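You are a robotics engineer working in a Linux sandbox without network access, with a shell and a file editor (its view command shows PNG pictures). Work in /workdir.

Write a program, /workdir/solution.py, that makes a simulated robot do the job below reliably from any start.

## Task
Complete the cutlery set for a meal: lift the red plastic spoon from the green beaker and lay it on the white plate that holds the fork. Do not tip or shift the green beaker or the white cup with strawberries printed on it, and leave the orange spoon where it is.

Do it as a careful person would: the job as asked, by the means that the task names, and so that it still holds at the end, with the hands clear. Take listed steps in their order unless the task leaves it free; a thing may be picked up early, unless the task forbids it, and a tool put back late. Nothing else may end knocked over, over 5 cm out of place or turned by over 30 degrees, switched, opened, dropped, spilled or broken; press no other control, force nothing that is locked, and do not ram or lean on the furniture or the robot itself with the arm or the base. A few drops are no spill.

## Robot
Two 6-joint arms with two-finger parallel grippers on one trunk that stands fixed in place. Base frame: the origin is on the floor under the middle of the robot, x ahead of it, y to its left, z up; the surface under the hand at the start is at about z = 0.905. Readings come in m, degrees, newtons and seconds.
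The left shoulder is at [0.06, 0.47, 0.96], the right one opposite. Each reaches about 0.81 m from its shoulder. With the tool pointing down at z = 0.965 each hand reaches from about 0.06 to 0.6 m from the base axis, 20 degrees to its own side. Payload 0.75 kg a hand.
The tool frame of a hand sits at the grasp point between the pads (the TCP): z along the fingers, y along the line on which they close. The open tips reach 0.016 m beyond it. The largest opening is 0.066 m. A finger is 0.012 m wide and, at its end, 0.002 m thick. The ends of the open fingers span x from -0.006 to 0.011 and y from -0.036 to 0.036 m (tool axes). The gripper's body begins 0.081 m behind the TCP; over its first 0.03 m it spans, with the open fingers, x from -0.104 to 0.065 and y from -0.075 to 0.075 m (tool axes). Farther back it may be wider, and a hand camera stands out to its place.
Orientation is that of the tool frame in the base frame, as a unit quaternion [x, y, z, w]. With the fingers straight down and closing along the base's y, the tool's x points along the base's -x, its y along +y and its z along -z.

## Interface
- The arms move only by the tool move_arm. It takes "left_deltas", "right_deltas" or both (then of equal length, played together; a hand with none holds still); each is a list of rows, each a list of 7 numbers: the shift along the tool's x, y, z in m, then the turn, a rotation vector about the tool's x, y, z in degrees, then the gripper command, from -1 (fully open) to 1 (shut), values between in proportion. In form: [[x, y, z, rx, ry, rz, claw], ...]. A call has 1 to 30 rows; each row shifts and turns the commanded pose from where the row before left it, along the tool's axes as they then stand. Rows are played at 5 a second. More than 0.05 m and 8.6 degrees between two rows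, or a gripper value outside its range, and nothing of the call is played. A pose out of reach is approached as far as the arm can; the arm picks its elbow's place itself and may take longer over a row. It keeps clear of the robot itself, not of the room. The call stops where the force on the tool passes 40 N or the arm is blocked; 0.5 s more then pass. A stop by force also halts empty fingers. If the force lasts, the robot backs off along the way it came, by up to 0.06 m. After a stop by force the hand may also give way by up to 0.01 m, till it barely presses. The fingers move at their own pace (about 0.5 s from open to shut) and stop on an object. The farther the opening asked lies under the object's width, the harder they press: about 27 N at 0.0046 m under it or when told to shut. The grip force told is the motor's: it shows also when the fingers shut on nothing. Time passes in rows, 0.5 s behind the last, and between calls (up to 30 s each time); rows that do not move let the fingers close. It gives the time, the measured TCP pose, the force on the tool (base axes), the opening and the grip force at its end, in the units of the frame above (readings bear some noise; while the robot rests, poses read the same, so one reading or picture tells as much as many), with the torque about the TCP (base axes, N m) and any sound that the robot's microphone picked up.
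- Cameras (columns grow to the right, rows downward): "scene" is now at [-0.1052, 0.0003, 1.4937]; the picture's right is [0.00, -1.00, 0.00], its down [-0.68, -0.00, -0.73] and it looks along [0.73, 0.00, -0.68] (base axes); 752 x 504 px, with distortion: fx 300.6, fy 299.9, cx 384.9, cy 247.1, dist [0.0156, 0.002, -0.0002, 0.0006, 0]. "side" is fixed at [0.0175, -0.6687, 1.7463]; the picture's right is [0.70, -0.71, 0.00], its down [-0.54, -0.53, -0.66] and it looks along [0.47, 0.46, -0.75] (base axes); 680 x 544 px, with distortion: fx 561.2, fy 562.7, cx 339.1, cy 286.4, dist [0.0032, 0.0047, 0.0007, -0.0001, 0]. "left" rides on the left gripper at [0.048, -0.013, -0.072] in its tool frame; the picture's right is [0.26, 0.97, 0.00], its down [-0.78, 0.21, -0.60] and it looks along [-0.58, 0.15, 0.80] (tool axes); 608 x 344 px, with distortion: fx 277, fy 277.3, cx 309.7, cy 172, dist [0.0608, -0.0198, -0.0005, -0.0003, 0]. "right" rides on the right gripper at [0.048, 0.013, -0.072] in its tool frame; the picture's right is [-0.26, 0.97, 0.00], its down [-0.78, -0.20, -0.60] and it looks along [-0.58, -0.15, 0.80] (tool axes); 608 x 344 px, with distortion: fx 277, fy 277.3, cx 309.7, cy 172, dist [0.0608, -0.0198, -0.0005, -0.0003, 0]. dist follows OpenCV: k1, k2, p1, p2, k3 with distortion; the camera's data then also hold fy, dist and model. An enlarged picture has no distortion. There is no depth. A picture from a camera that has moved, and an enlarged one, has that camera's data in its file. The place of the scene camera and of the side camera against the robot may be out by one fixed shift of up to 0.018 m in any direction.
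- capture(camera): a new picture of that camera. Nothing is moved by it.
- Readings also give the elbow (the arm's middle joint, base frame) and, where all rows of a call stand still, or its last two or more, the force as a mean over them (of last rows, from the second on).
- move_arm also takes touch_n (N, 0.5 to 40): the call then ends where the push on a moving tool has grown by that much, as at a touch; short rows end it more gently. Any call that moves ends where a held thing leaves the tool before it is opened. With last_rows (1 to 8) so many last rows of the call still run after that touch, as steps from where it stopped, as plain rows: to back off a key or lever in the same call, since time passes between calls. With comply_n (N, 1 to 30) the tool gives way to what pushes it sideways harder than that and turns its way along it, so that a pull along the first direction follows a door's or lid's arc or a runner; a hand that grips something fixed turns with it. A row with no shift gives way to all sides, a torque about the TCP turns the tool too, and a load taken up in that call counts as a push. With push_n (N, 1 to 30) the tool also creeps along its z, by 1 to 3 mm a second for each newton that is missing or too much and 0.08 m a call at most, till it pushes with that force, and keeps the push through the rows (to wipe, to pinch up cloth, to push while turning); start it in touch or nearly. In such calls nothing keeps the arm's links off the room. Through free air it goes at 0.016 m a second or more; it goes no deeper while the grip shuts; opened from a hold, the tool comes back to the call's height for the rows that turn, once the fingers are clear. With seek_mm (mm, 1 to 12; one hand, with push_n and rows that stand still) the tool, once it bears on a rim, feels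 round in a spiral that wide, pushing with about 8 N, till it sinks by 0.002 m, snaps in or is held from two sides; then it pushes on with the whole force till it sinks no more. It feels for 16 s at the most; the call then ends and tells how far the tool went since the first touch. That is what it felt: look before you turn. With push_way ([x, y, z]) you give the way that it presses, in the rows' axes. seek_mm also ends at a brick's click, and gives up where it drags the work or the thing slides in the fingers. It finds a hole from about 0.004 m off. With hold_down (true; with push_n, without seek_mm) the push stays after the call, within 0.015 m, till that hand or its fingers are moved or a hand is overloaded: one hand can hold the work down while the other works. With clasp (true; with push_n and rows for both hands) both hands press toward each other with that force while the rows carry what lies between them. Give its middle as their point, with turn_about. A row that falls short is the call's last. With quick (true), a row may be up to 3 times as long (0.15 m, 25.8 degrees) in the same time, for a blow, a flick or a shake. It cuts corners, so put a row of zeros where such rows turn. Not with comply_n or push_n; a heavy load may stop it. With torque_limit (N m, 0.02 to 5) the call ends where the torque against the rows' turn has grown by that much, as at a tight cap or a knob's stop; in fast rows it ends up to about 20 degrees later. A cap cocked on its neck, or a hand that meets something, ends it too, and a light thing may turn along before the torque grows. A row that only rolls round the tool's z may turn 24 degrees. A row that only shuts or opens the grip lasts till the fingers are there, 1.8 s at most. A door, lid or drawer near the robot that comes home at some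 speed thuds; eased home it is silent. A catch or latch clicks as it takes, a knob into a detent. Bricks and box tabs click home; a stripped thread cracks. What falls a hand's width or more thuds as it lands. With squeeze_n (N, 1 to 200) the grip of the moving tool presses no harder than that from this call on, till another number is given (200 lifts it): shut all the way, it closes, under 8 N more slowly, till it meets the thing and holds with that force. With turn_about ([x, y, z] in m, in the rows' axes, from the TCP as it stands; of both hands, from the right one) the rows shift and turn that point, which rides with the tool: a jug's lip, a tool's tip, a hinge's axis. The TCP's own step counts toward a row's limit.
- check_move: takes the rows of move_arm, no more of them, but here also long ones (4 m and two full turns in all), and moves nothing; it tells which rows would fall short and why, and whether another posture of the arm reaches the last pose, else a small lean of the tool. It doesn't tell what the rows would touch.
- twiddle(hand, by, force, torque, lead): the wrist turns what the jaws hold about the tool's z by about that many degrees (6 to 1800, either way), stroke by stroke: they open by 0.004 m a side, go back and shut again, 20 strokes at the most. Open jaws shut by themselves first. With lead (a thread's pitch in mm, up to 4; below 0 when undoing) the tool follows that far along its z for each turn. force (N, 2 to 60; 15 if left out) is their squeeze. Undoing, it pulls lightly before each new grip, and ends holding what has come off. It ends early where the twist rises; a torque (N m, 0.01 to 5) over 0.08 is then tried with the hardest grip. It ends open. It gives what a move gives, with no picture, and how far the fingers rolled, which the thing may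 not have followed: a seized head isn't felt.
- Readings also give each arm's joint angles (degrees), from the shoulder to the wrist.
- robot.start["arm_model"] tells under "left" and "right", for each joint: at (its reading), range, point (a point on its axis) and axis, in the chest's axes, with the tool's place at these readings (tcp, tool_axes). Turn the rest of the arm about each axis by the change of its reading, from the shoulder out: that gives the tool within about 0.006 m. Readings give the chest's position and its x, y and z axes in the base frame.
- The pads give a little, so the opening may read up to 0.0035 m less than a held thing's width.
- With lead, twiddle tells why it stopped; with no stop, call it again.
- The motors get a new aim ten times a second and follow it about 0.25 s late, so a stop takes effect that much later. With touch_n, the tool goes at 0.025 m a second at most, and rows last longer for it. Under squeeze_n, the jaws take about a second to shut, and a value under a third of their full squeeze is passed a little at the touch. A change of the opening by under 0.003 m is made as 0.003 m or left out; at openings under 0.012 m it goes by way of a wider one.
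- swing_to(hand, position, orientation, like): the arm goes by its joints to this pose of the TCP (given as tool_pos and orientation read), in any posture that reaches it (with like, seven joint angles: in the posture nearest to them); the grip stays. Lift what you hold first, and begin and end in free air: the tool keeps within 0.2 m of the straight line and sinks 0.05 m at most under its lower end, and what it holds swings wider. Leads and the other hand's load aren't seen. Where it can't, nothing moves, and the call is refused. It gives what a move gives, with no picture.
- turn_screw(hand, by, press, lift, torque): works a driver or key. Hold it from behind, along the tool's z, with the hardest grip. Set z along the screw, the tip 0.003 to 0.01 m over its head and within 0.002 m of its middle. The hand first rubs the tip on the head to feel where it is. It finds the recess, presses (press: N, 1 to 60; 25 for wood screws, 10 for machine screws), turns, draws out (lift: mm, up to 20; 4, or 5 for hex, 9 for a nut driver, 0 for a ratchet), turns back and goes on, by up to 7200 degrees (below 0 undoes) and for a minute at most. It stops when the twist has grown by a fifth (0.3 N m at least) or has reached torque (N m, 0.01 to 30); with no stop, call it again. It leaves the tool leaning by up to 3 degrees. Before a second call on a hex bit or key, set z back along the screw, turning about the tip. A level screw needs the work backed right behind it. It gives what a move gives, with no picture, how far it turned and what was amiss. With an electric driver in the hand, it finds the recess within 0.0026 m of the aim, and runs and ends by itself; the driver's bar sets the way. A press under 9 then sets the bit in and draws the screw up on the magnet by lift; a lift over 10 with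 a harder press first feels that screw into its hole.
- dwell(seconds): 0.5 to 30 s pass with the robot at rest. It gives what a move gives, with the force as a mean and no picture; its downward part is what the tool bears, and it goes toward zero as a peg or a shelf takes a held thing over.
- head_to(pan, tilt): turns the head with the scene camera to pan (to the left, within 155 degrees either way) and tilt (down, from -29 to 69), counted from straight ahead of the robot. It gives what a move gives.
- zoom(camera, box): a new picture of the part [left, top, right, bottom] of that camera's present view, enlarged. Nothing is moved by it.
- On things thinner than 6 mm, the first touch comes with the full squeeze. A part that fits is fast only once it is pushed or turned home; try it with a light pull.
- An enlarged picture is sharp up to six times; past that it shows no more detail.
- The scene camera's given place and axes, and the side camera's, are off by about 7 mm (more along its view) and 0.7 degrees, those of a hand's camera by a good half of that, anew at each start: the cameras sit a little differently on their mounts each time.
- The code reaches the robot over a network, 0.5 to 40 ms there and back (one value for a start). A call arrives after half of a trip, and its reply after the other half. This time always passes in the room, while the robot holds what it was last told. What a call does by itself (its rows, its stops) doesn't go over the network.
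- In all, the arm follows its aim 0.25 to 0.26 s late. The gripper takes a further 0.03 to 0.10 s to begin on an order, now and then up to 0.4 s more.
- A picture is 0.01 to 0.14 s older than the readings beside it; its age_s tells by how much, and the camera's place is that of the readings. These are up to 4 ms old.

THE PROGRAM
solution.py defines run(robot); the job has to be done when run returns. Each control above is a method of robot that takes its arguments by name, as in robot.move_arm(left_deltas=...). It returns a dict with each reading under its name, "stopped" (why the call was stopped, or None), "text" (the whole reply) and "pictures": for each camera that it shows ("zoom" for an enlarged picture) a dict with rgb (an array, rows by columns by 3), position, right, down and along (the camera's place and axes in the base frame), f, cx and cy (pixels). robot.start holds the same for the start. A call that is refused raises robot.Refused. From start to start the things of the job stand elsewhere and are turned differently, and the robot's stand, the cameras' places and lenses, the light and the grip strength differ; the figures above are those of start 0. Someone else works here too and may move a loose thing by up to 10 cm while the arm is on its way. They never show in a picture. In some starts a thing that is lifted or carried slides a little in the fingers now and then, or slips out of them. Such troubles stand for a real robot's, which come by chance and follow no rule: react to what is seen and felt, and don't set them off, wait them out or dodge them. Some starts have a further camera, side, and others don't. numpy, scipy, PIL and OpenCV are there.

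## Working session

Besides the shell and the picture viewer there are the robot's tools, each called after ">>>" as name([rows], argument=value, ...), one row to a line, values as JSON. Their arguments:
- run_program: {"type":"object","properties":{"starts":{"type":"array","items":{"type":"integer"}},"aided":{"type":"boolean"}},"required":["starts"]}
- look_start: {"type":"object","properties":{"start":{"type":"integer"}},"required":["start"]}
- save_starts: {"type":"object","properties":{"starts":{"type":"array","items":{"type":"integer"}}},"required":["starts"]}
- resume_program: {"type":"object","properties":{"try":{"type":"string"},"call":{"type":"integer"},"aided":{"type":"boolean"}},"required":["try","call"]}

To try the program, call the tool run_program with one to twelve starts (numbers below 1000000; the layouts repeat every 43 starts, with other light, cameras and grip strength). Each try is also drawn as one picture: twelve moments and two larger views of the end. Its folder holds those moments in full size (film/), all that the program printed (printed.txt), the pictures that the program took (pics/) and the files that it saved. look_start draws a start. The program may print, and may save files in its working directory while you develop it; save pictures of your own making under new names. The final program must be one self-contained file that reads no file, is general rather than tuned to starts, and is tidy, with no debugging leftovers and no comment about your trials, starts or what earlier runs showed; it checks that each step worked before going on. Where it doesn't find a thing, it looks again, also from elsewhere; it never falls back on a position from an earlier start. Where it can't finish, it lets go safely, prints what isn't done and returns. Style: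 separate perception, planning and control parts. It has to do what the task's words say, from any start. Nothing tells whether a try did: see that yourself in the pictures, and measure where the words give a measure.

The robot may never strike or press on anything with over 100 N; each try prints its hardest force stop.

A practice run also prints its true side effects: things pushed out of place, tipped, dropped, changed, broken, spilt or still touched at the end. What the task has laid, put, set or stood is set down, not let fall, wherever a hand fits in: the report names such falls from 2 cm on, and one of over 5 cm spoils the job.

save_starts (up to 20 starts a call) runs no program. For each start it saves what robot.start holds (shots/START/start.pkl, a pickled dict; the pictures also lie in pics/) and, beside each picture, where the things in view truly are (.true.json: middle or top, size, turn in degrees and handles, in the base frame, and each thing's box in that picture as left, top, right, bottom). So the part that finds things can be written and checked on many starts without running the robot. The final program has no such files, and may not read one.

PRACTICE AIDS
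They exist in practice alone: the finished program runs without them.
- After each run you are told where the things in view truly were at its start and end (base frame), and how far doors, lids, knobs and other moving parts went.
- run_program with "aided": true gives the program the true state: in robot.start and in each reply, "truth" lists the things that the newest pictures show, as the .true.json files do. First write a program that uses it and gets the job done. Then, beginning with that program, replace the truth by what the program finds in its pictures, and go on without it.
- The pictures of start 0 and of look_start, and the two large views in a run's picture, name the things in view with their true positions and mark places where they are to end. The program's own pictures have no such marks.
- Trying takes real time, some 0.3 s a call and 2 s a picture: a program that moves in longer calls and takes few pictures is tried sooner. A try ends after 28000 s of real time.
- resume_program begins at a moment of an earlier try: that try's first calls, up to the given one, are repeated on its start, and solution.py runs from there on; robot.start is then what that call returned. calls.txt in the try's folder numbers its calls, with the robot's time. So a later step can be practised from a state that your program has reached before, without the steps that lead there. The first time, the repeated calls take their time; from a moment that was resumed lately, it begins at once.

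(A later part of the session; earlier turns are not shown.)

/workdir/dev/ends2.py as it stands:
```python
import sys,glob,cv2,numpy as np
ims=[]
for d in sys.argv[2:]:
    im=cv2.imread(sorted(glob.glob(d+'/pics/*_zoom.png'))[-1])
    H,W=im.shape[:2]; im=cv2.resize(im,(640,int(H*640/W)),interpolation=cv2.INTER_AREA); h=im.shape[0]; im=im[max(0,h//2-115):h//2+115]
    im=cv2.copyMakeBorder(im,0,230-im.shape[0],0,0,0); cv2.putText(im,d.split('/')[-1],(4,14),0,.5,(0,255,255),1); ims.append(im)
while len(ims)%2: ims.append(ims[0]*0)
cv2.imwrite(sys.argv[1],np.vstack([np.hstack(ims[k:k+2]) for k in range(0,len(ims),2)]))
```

>>> run_program(starts=[677,678,679,680,681,682,683,684,685,686])

```text
start 677: the program ran to its end; ended at 112 s after 77 calls; force stops 0; side effects: none; picture: runs/040_start677/film.png
truly, at the start (base frame, m): baby spoon middle [0.495, -0.172, 0.993], turned -97.0 degrees; dinner plate middle [0.56, 0.2, 0.914], turned 90.0 degrees; green beaker middle [0.532, -0.177, 0.948], turned -97.0 degrees; strawberry print pot middle [0.521, -0.309, 0.955], turned 53.0 degrees; used green bowl middle [0.29, -0.81, 0.936], turned 130.0 degrees; blender speed dial middle [0.22, -0.947, 0.99], turned to 0.0 degrees (shut 0.0, open 120.0); fork middle [0.524, 0.248, 0.919], turned 89.0 degrees; dishwasher power button middle [0.162, -0.69, 0.771], slid to -0.0 (shut 0.0, open 0.002); blender middle [0.22, -1.04, 0.98], turned -180.0 degrees; used side plate middle [0.04, -0.85, 0.914], turned 130.0 degrees; dishwasher program dial middle [0.102, -0.681, 0.777], turned to 0.0 degrees (shut 0.0, open 240.0)
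truly, at the end (base frame, m): baby spoon middle [0.566, 0.184, 0.913], turned 91.0 degrees; dinner plate middle [0.56, 0.2, 0.914], turned 90.0 degrees; green beaker middle [0.532, -0.177, 0.948], turned -97.0 degrees; strawberry print pot middle [0.521, -0.309, 0.955], turned 53.0 degrees; baby spoon middle [0.544, -0.326, 0.977], turned 53.0 degrees; fork middle [0.524, 0.248, 0.919], turned 89.0 degrees; used green bowl middle [0.29, -0.81, 0.936], turned 130.0 degrees; dishwasher power button middle [0.162, -0.69, 0.771], slid to -0.0 (shut 0.0, open 0.002)
truly, parts that move: blender speed dial turns from 0 (shut) to 120 (open) degrees: 0 at the start, 0 to 0 on the way, 0 at the end; dishwasher power button slides from 0 (shut) to 2 (open) mm: -0 at the start, -0 to -0 on the way, -0 at the end; dishwasher program dial turns from 0 (shut) to 240 (open) degrees: 0 at the start, 0 to 0 on the way, 0 at the end; inner bench cabinet drawer slides from 0 (shut) to 380 (open) mm: 0 at the start, 0 to 0 on the way, 0 at the end; thermometer power button slides from 0 (shut) to 3 (open) mm: -0 at the start, -0 to -0 on the way, -0 at the end; dial turns from 0 (shut) to 355 (open) degrees: 0 at the start, 0 to 0 on the way, 0 at the end; top end bench drawer slides from 0 (shut) to 380 (open) mm: 0 at the start, 0 to 0 on the way, 0 at the end
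The red spoon lies on the plate.

start 678: the program ran to its end; ended at 116 s after 82 calls; force stops 0; side effects: none; picture: runs/040_start678/film.png
truly, at the start (base frame, m): baby spoon middle [0.552, -0.1, 0.993], turned 2.0 degrees; dinner plate middle [0.61, 0.2, 0.914], turned 90.0 degrees; green beaker middle [0.551, -0.063, 0.948], turned 2.0 degrees; strawberry print pot middle [0.664, -0.216, 0.955], turned -110.0 degrees; used green bowl middle [0.34, -0.81, 0.936], turned 130.0 degrees; blender speed dial middle [0.27, -0.947, 0.99], turned to 0.0 degrees (shut 0.0, open 120.0); fork middle [0.574, 0.248, 0.919], turned 89.0 degrees; dishwasher power button middle [0.212, -0.69, 0.771], slid to -0.0 (shut 0.0, open 0.002); used side plate middle [0.09, -0.85, 0.914], turned 130.0 degrees; blender jug middle [0.245, -1.04, 1.158], turned -180.0 degrees; dishwasher program dial middle [0.152, -0.681, 0.777], turned to 0.0 degrees (shut 0.0, open 240.0); blender middle [0.27, -1.04, 0.98], turned -180.0 degrees
truly, at the end (base frame, m): baby spoon middle [0.614, 0.176, 0.914], turned 87.0 degrees; dinner plate middle [0.61, 0.2, 0.914], turned 90.0 degrees; green beaker middle [0.551, -0.063, 0.948], turned 2.0 degrees; strawberry print pot middle [0.664, -0.216, 0.955], turned -110.0 degrees; used green bowl middle [0.34, -0.81, 0.936], turned 130.0 degrees; fork middle [0.574, 0.248, 0.919], turned 89.0 degrees; dishwasher power button middle [0.212, -0.69, 0.771], slid to -0.0 (shut 0.0, open 0.002); dishwasher program dial middle [0.152, -0.681, 0.777], turned to 0.0 degrees (shut 0.0, open 240.0)
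truly, parts that move: blender speed dial turns from 0 (shut) to 120 (open) degrees: 0 at the start, 0 to 0 on the way, 0 at the end; dishwasher power button slides from 0 (shut) to 2 (open) mm: -0 at the start, -0 to -0 on the way, -0 at the end; dishwasher program dial turns from 0 (shut) to 240 (open) degrees: 0 at the start, 0 to 0 on the way, 0 at the end; inner bench cabinet drawer slides from 0 (shut) to 380 (open) mm: 0 at the start, 0 to 0 on the way, 0 at the end; thermometer power button slides from 0 (shut) to 3 (open) mm: -0 at the start, -0 to -0 on the way, -0 at the end; top end bench drawer slides from 0 (shut) to 380 (open) mm: 0 at the start, 0 to 0 on the way, 0 at the end; dial turns from 0 (shut) to 355 (open) degrees: 0 at the start, 0 to 0 on the way, 0 at the end
The red spoon lies on the plate.

start 679: the program ran to its end; ended at 123 s after 82 calls; force stops 0; side effects: none; picture: runs/040_start679/film.png
truly, at the start (base frame, m): baby spoon middle [0.666, -0.064, 0.993], turned 50.0 degrees; dinner plate middle [0.56, 0.15, 0.914], turned 90.0 degrees; green beaker middle [0.638, -0.04, 0.948], turned 50.0 degrees; strawberry print pot middle [0.489, -0.333, 0.955], turned 151.0 degrees; used green bowl middle [0.29, -0.86, 0.936], turned 130.0 degrees; fork middle [0.524, 0.198, 0.919], turned 89.0 degrees; blender speed dial middle [0.22, -0.997, 0.99], turned to 0.0 degrees (shut 0.0, open 120.0); dishwasher power button middle [0.162, -0.74, 0.771], slid to -0.0 (shut 0.0, open 0.002); dishwasher program dial middle [0.102, -0.731, 0.777], turned to 0.0 degrees (shut 0.0, open 240.0); used side plate middle [0.04, -0.9, 0.914], turned 130.0 degrees; blender jug middle [0.195, -1.09, 1.158], turned -180.0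 degrees; blender middle [0.22, -1.09, 0.98], turned -180.0 degrees; baby spoon middle [0.503, -0.308, 0.977], turned 151.0 degrees; batter jug middle [0.756, -0.65, 0.965], turned -100.0 degrees
truly, at the end (base frame, m): baby spoon middle [0.558, 0.135, 0.912], turned -93.0 degrees; dinner plate middle [0.56, 0.15, 0.914], turned 90.0 degrees; green beaker middle [0.638, -0.04, 0.948], turned 50.0 degrees; strawberry print pot middle [0.489, -0.333, 0.955], turned 151.0 degrees; baby spoon middle [0.503, -0.308, 0.977], turned 151.0 degrees; fork middle [0.524, 0.198, 0.919], turned 89.0 degrees; used green bowl middle [0.29, -0.86, 0.936], turned 130.0 degrees
truly, parts that move: blender speed dial turns from 0 (shut) to 120 (open) degrees: 0 at the start, 0 to 0 on the way, 0 at the end; dishwasher power button slides from 0 (shut) to 2 (open) mm: -0 at the start, -0 to -0 on the way, -0 at the end; dishwasher program dial turns from 0 (shut) to 240 (open) degrees: 0 at the start, 0 to 0 on the way, 0 at the end; thermometer power button slides from 0 (shut) to 3 (open) mm: -0 at the start, -0 to -0 on the way, -0 at the end; top end bench drawer slides from 0 (shut) to 380 (open) mm: 0 at the start, 0 to 0 on the way, 0 at the end; dial turns from 0 (shut) to 355 (open) degrees: 0 at the start, 0 to 0 on the way, 0 at the end
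The red spoon lies on the plate.

start 680: the program ran to its end; ended at 58 s after 49 calls; force stops 0; side effects: none; picture: runs/040_start680/film.png
truly, at the start (base frame, m): baby spoon middle [0.439, -0.062, 0.993], turned -158.0 degrees; dinner plate middle [0.56, 0.15, 0.914], turned 90.0 degrees; green beaker middle [0.453, -0.096, 0.948], turned -158.0 degrees; strawberry print pot middle [0.624, -0.343, 0.955], turned -119.0 degrees; used green bowl middle [0.29, -0.86, 0.936], turned 130.0 degrees; fork middle [0.524, 0.198, 0.919], turned 89.0 degrees; dishwasher power button middle [0.162, -0.74, 0.771], slid to -0.0 (shut 0.0, open 0.002); dishwasher program dial middle [0.102, -0.731, 0.777], turned to 0.0 degrees (shut 0.0, open 240.0); used side plate middle [0.04, -0.9, 0.914], turned 130.0 degrees; batter jug middle [0.756, -0.65, 0.965], turned -100.0 degrees
truly, at the end (base frame, m): baby spoon middle [0.562, 0.143, 0.913], turned -89.0 degrees; dinner plate middle [0.56, 0.15, 0.914], turned 90.0 degrees; green beaker middle [0.453, -0.096, 0.948], turned -157.0 degrees; strawberry print pot middle [0.624, -0.343, 0.955], turned -119.0 degrees; baby spoon middle [0.599, -0.329, 0.977], turned -119.0 degrees; fork middle [0.524, 0.198, 0.919], turned 89.0 degrees; used green bowl middle [0.29, -0.86, 0.936], turned 130.0 degrees
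truly, parts that move: dishwasher power button slides from 0 (shut) to 2 (open) mm: -0 at the start, -0 to -0 on the way, -0 at the end; dishwasher program dial turns from 0 (shut) to 240 (open) degrees: 0 at the start, 0 to 0 on the way, 0 at the end; top end bench drawer slides from 0 (shut) to 380 (open) mm: 0 at the start, 0 to 0 on the way, 0 at the end; thermometer power button slides from 0 (shut) to 3 (open) mm: -0 at the start, -0 to -0 on the way, -0 at the end; dial turns from 0 (shut) to 355 (open) degrees: 0 at the start, 0 to 0 on the way, 0 at the end
The red spoon lies on the plate.

start 681: the program ran to its end; ended at 109 s after 76 calls; force stops 0; side effects: none; picture: runs/040_start681/film.png
truly, at the start (base frame, m): baby spoon middle [0.658, -0.186, 0.993], turned -65.0 degrees; dinner plate middle [0.61, 0.15, 0.914], turned 90.0 degrees; green beaker middle [0.692, -0.171, 0.948], turned -65.0 degrees; strawberry print pot middle [0.569, -0.354, 0.955], turned -3.0 degrees; used green bowl middle [0.34, -0.86, 0.936], turned 130.0 degrees; blender speed dial middle [0.27, -0.997, 0.99], turned to 0.0 degrees (shut 0.0, open 120.0); fork middle [0.574, 0.198, 0.919], turned 89.0 degrees; dishwasher power button middle [0.212, -0.74, 0.771], slid to -0.0 (shut 0.0, open 0.002); used side plate middle [0.09, -0.9, 0.914], turned 130.0 degrees; dishwasher program dial middle [0.152, -0.731, 0.777], turned to 0.0 degrees (shut 0.0, open 240.0); blender jug middle [0.245, -1.09, 1.158], turned -180.0 degrees; blender middle [0.27, -1.09, 0.98], turned -180.0 degrees
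truly, at the end (base frame, m): baby spoon middle [0.606, 0.139, 0.913], turned 90.0 degrees; dinner plate middle [0.61, 0.15, 0.914], turned 90.0 degrees; green beaker middle [0.692, -0.171, 0.948], turned -65.0 degrees; strawberry print pot middle [0.569, -0.354, 0.955], turned -3.0 degrees; baby spoon middle [0.567, -0.382, 0.977], turned -3.0 degrees; used green bowl middle [0.34, -0.86, 0.936], turned 130.0 degrees
truly, parts that move: blender speed dial turns from 0 (shut) to 120 (open) degrees: 0 at the start, 0 to 0 on the way, 0 at the end; dishwasher power button slides from 0 (shut) to 2 (open) mm: -0 at the start, -0 to -0 on the way, -0 at the end; dishwasher program dial turns from 0 (shut) to 240 (open) degrees: 0 at the start, 0 to 0 on the way, 0 at the end; inner bench cabinet drawer slides from 0 (shut) to 380 (open) mm: 0 at the start, 0 to 0 on the way, 0 at the end; thermometer power button slides from 0 (shut) to 3 (open) mm: -0 at the start, -0 to -0 on the way, -0 at the end; top end bench drawer slides from 0 (shut) to 380 (open) mm: 0 at the start, 0 to 0 on the way, 0 at the end; dial turns from 0 (shut) to 355 (open) degrees: 0 at the start, 0 to 0 on the way, 0 at the end; label maker print button slides from 0 (shut) to 3 (open) mm: -0 at the start, -0 to -0 on the way, -0 at the end
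The red spoon lies on the plate.

start 682: the program ran to its end; ended at 66 s after 53 calls; force stops 0; side effects: none; picture: runs/040_start682/film.png
truly, at the start (base frame, m): baby spoon middle [0.516, -0.035, 0.993], turned -167.0 degrees; dinner plate middle [0.56, 0.2, 0.914], turned 90.0 degrees; green beaker middle [0.525, -0.071, 0.948], turned -167.0 degrees; strawberry print pot middle [0.593, -0.191, 0.955], turned 168.0 degrees; used green bowl middle [0.29, -0.81, 0.936], turned 130.0 degrees; fork middle [0.524, 0.248, 0.919], turned 89.0 degrees; dishwasher power button middle [0.162, -0.69, 0.771], slid to -0.0 (shut 0.0, open 0.002); used side plate middle [0.04, -0.85, 0.914], turned 130.0 degrees; dishwasher program dial middle [0.102, -0.681, 0.777], turned to 0.0 degrees (shut 0.0, open 240.0); batter jug middle [0.757, -0.6, 0.965], turned -100.0 degrees; measuring jug middle [0.743, -0.82, 0.975], turned 150.0 degrees
truly, at the end (base frame, m): baby spoon middle [0.553, 0.188, 0.913], turned -87.0 degrees; dinner plate middle [0.56, 0.2, 0.914], turned 90.0 degrees; green beaker middle [0.525, -0.071, 0.948], turned -167.0 degrees; strawberry print pot middle [0.593, -0.191, 0.955], turned 168.0 degrees; used green bowl middle [0.29, -0.81, 0.936], turned 130.0 degrees; fork middle [0.524, 0.248, 0.919], turned 89.0 degrees; dishwasher power button middle [0.162, -0.69, 0.771], slid to -0.0 (shut 0.0, open 0.002); dishwasher program dial middle [0.102, -0.681, 0.777], turned to 0.0 degrees (shut 0.0, open 240.0)
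truly, parts that move: dishwasher power button slides from 0 (shut) to 2 (open) mm: -0 at the start, -0 to -0 on the way, -0 at the end; dishwasher program dial turns from 0 (shut) to 240 (open) degrees: 0 at the start, 0 to 0 on the way, 0 at the end; top end bench drawer slides from 0 (shut) to 380 (open) mm: 0 at the start, 0 to 0 on the way, 0 at the end; thermometer power button slides from 0 (shut) to 3 (open) mm: -0 at the start, -0 to -0 on the way, -0 at the end; dial turns from 0 (shut) to 355 (open) degrees: 0 at the start, 0 to 0 on the way, 0 at the end
The red spoon lies on the plate.

start 683: the program ran to its end; ended at 115 s after 71 calls; force stops 0; side effects: none; picture: runs/040_start683/film.png
truly, at the start (base frame, m): baby spoon middle [0.664, -0.091, 0.993], turned 68.0 degrees; dinner plate middle [0.61, 0.15, 0.914], turned 90.0 degrees; green beaker middle [0.63, -0.077, 0.948], turned 68.0 degrees; strawberry print pot middle [0.557, -0.296, 0.955], turned -88.0 degrees; fork middle [0.574, 0.198, 0.919], turned 89.0 degrees; baby spoon middle [0.529, -0.297, 0.977], turned -88.0 degrees
truly, at the end (base frame, m): baby spoon middle [0.616, 0.138, 0.913], turned 89.0 degrees; dinner plate middle [0.61, 0.15, 0.914], turned 90.0 degrees; green beaker middle [0.63, -0.077, 0.948], turned 69.0 degrees; strawberry print pot middle [0.557, -0.296, 0.955], turned -88.0 degrees; baby spoon middle [0.529, -0.297, 0.977], turned -88.0 degrees; used green bowl middle [0.34, -0.86, 0.936], turned 130.0 degrees
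truly, parts that move: inner bench cabinet drawer slides from 0 (shut) to 380 (open) mm: 0 at the start, 0 to 0 on the way, 0 at the end; thermometer power button slides from 0 (shut) to 3 (open) mm: -0 at the start, -0 to -0 on the way, -0 at the end; top end bench drawer slides from 0 (shut) to 380 (open) mm: 0 at the start, 0 to 0 on the way, 0 at the end; dial turns from 0 (shut) to 355 (open) degrees: 0 at the start, 0 to 0 on the way, 0 at the end; label maker print button slides from 0 (shut) to 3 (open) mm: -0 at the start, -0 to -0 on the way, -0 at the end
The red spoon lies on the plate.

start 684: the program ran to its end; ended at 61 s after 54 calls; force stops 0; side effects: none; picture: runs/040_start684/film.png
truly, at the start (base frame, m): baby spoon middle [0.432, -0.009, 0.993], turned -105.0 degrees; dinner plate middle [0.56, 0.2, 0.914], turned 90.0 degrees; green beaker middle [0.468, -0.019, 0.948], turned -105.0 degrees; strawberry print pot middle [0.608, -0.297, 0.955], turned -23.0 degrees; used green bowl middle [0.29, -0.81, 0.936], turned 130.0 degrees; fork middle [0.524, 0.248, 0.919], turned 89.0 degrees; batter jug middle [0.756, -0.6, 0.965], turned -100.0 degrees; measuring jug middle [0.742, -0.82, 0.975], turned 150.0 degrees; baby spoon middle [0.597, -0.323, 0.977], turned -23.0 degrees
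truly, at the end (base frame, m): baby spoon middle [0.568, 0.198, 0.913], turned -83.0 degrees; dinner plate middle [0.56, 0.2, 0.914], turned 90.0 degrees; green beaker middle [0.468, -0.019, 0.948], turned -105.0 degrees; strawberry print pot middle [0.608, -0.297, 0.955], turned -23.0 degrees; fork middle [0.524, 0.248, 0.919], turned 89.0 degrees; used green bowl middle [0.29, -0.81, 0.936], turned 130.0 degrees; baby spoon middle [0.597, -0.323, 0.977], turned -23.0 degrees; dishwasher power button middle [0.162, -0.69, 0.771], slid to -0.0 (shut 0.0, open 0.002)
truly, parts that move: dishwasher power button slides from 0 (shut) to 2 (open) mm: -0 at the start, -0 to -0 on the way, -0 at the end; thermometer power button slides from 0 (shut) to 3 (open) mm: -0 at the start, -0 to -0 on the way, -0 at the end; top end bench drawer slides from 0 (shut) to 380 (open) mm: 0 at the start, 0 to 0 on the way, 0 at the end; dial turns from 0 (shut) to 355 (open) degrees: 0 at the start, 0 to 0 on the way, 0 at the end
The red spoon lies on the plate.

start 685: the program ran to its end; ended at 114 s after 81 calls; force stops 0; side effects: none; picture: runs/040_start685/film.png
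truly, at the start (base frame, m): baby spoon middle [0.555, -0.026, 0.993], turned 170.0 degrees; dinner plate middle [0.56, 0.2, 0.914], turned 90.0 degrees; green beaker middle [0.548, -0.062, 0.948], turned 170.0 degrees; strawberry print pot middle [0.564, -0.248, 0.955], turned -76.0 degrees; used green bowl middle [0.29, -0.81, 0.936], turned 130.0 degrees; fork middle [0.524, 0.248, 0.919], turned 89.0 degrees; used side plate middle [0.04, -0.85, 0.914], turned 130.0 degrees; dishwasher program dial middle [0.102, -0.681, 0.777], turned to 0.0 degrees (shut 0.0, open 240.0); batter jug middle [0.756, -0.6, 0.965], turned -100.0 degrees; measuring jug middle [0.742, -0.82, 0.975], turned 150.0 degrees
truly, at the end (base frame, m): baby spoon middle [0.556, 0.187, 0.913], turned 89.0 degrees; dinner plate middle [0.56, 0.2, 0.914], turned 90.0 degrees; green beaker middle [0.548, -0.062, 0.948], turned 170.0 degrees; strawberry print pot middle [0.564, -0.248, 0.955], turned -76.0 degrees; baby spoon middle [0.537, -0.255, 0.977], turned -75.0 degrees; fork middle [0.524, 0.248, 0.919], turned 89.0 degrees; used green bowl middle [0.29, -0.81, 0.936], turned 130.0 degrees
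truly, parts that move: dishwasher program dial turns from 0 (shut) to 240 (open) degrees: 0 at the start, 0 to 0 on the way, 0 at the end; thermometer power button slides from 0 (shut) to 3 (open) mm: -0 at the start, -0 to -0 on the way, -0 at the end; top end bench drawer slides from 0 (shut) to 380 (open) mm: 0 at the start, 0 to 0 on the way, 0 at the end; dial turns from 0 (shut) to 355 (open) degrees: 0 at the start, 0 to 0 on the way, 0 at the end
The red spoon lies on the plate.

start 686: the program ran to its end; ended at 109 s after 79 calls; force stops 0; side effects: none; picture: runs/040_start686/film.png
truly, at the start (base frame, m): baby spoon middle [0.587, -0.124, 0.993], turned 43.0 degrees; dinner plate middle [0.61, 0.2, 0.914], turned 90.0 degrees; green beaker middle [0.562, -0.097, 0.948], turned 43.0 degrees; strawberry print pot middle [0.582, -0.266, 0.955], turned 105.0 degrees; used green bowl middle [0.34, -0.81, 0.936], turned 130.0 degrees; fork middle [0.574, 0.248, 0.919], turned 89.0 degrees; dishwasher power button middle [0.212, -0.69, 0.771], slid to -0.0 (shut 0.0, open 0.002)
truly, at the end (base frame, m): baby spoon middle [0.609, 0.187, 0.912], turned -88.0 degrees; dinner plate middle [0.61, 0.199, 0.914], turned 90.0 degrees; green beaker middle [0.562, -0.097, 0.948], turned 43.0 degrees; strawberry print pot middle [0.582, -0.266, 0.955], turned 105.0 degrees; used green bowl middle [0.34, -0.81, 0.936], turned 130.0 degrees; fork middle [0.574, 0.248, 0.919], turned 89.0 degrees; baby spoon middle [0.609, -0.259, 0.977], turned 105.0 degrees; dishwasher power button middle [0.212, -0.69, 0.771], slid to -0.0 (shut 0.0, open 0.002); dishwasher program dial middle [0.152, -0.681, 0.777], turned to 0.0 degrees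 (shut 0.0, open 240.0)
truly, parts that move: dishwasher power button slides from 0 (shut) to 2 (open) mm: -0 at the start, -0 to -0 on the way, -0 at the end; dishwasher program dial turns from 0 (shut) to 240 (open) degrees: 0 at the start, 0 to 0 on the way, 0 at the end; inner bench cabinet drawer slides from 0 (shut) to 380 (open) mm: 0 at the start, 0 to 0 on the way, 0 at the end; thermometer power button slides from 0 (shut) to 3 (open) mm: -0 at the start, -0 to -0 on the way, -0 at the end; top end bench drawer slides from 0 (shut) to 380 (open) mm: 0 at the start, 0 to 0 on the way, 0 at the end; dial turns from 0 (shut) to 355 (open) degrees: 0 at the start, 0 to 0 on the way, 0 at the end
The red spoon lies on the plate.
```

```bash
cd /workdir && python3 dev/ends2.py dev/m3.png runs/039_start6* && python3 dev/ends2.py dev/m4.png runs/040_start6* && cat runs/039_start*/printed.txt runs/040_start*/printed.txt | sort | uniq -c; cmp solution.py dev/final_v2.py && echo same; grep -nE "open\(|pickle|imwrite|imread|truth|\.json|^import|^from" solution.py; grep -niE "#.*(start [0-9]|trial|earlier run|debug)" solution.py
```

```text
     20 The red spoon lies on the plate.
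same
7:from dataclasses import dataclass, replace
8:from itertools import product
10:import cv2
11:import numpy as np
12:from scipy.ndimage import map_coordinates
13:from scipy.optimize import least_squares
14:from scipy.spatial.transform import Rotation
```

View /workdir/dev/m3.png

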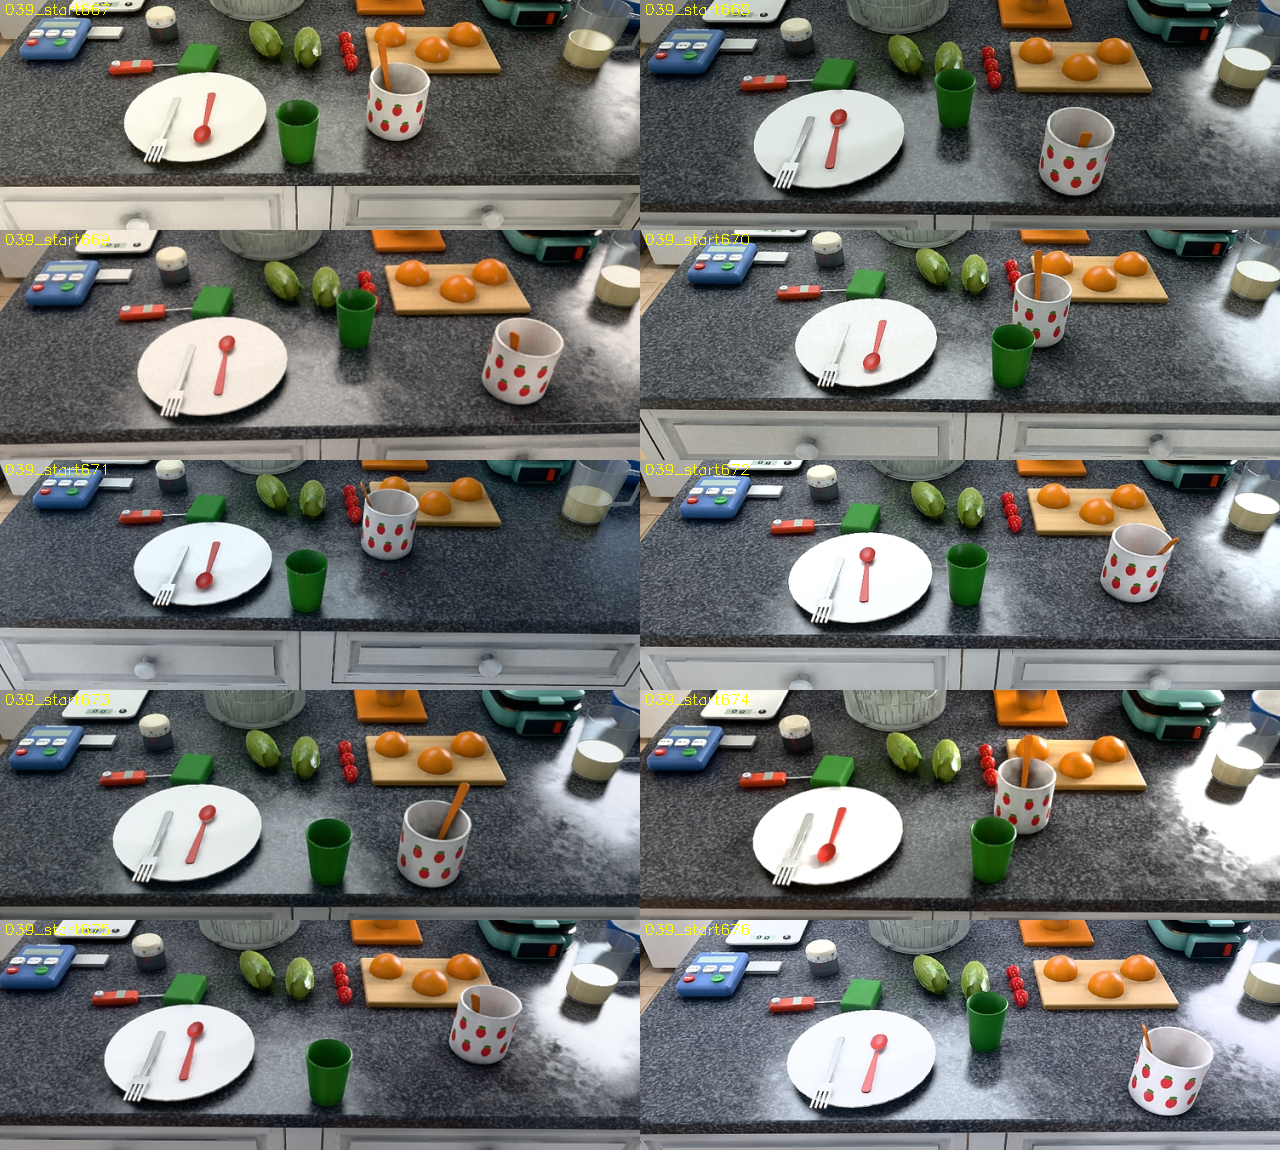

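View /workdir/dev/m4.png

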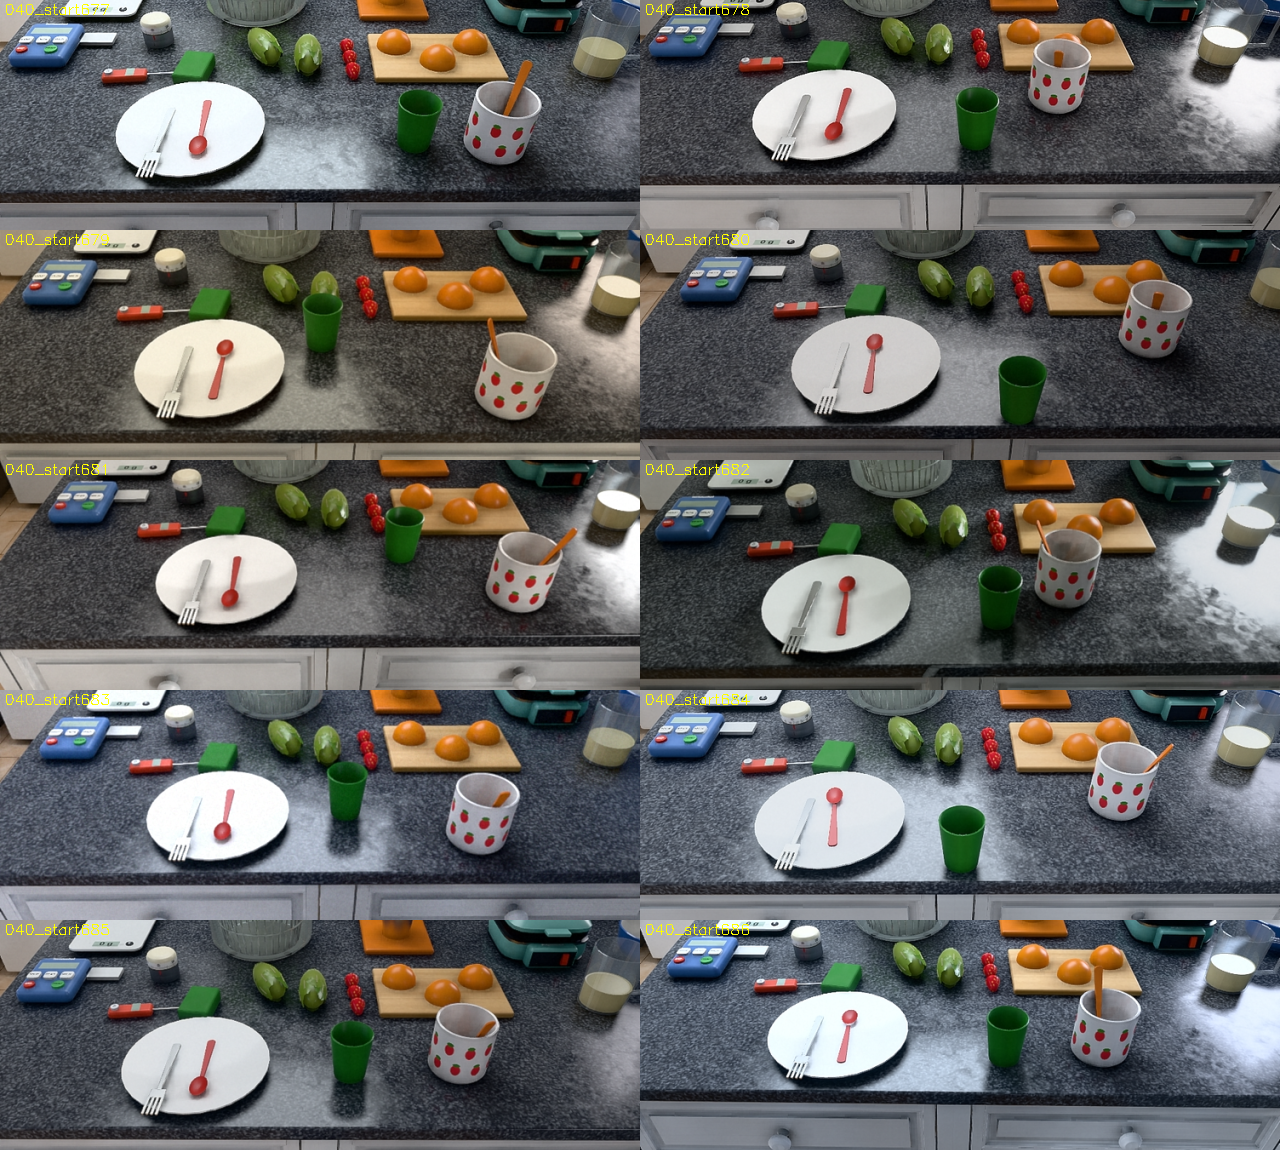

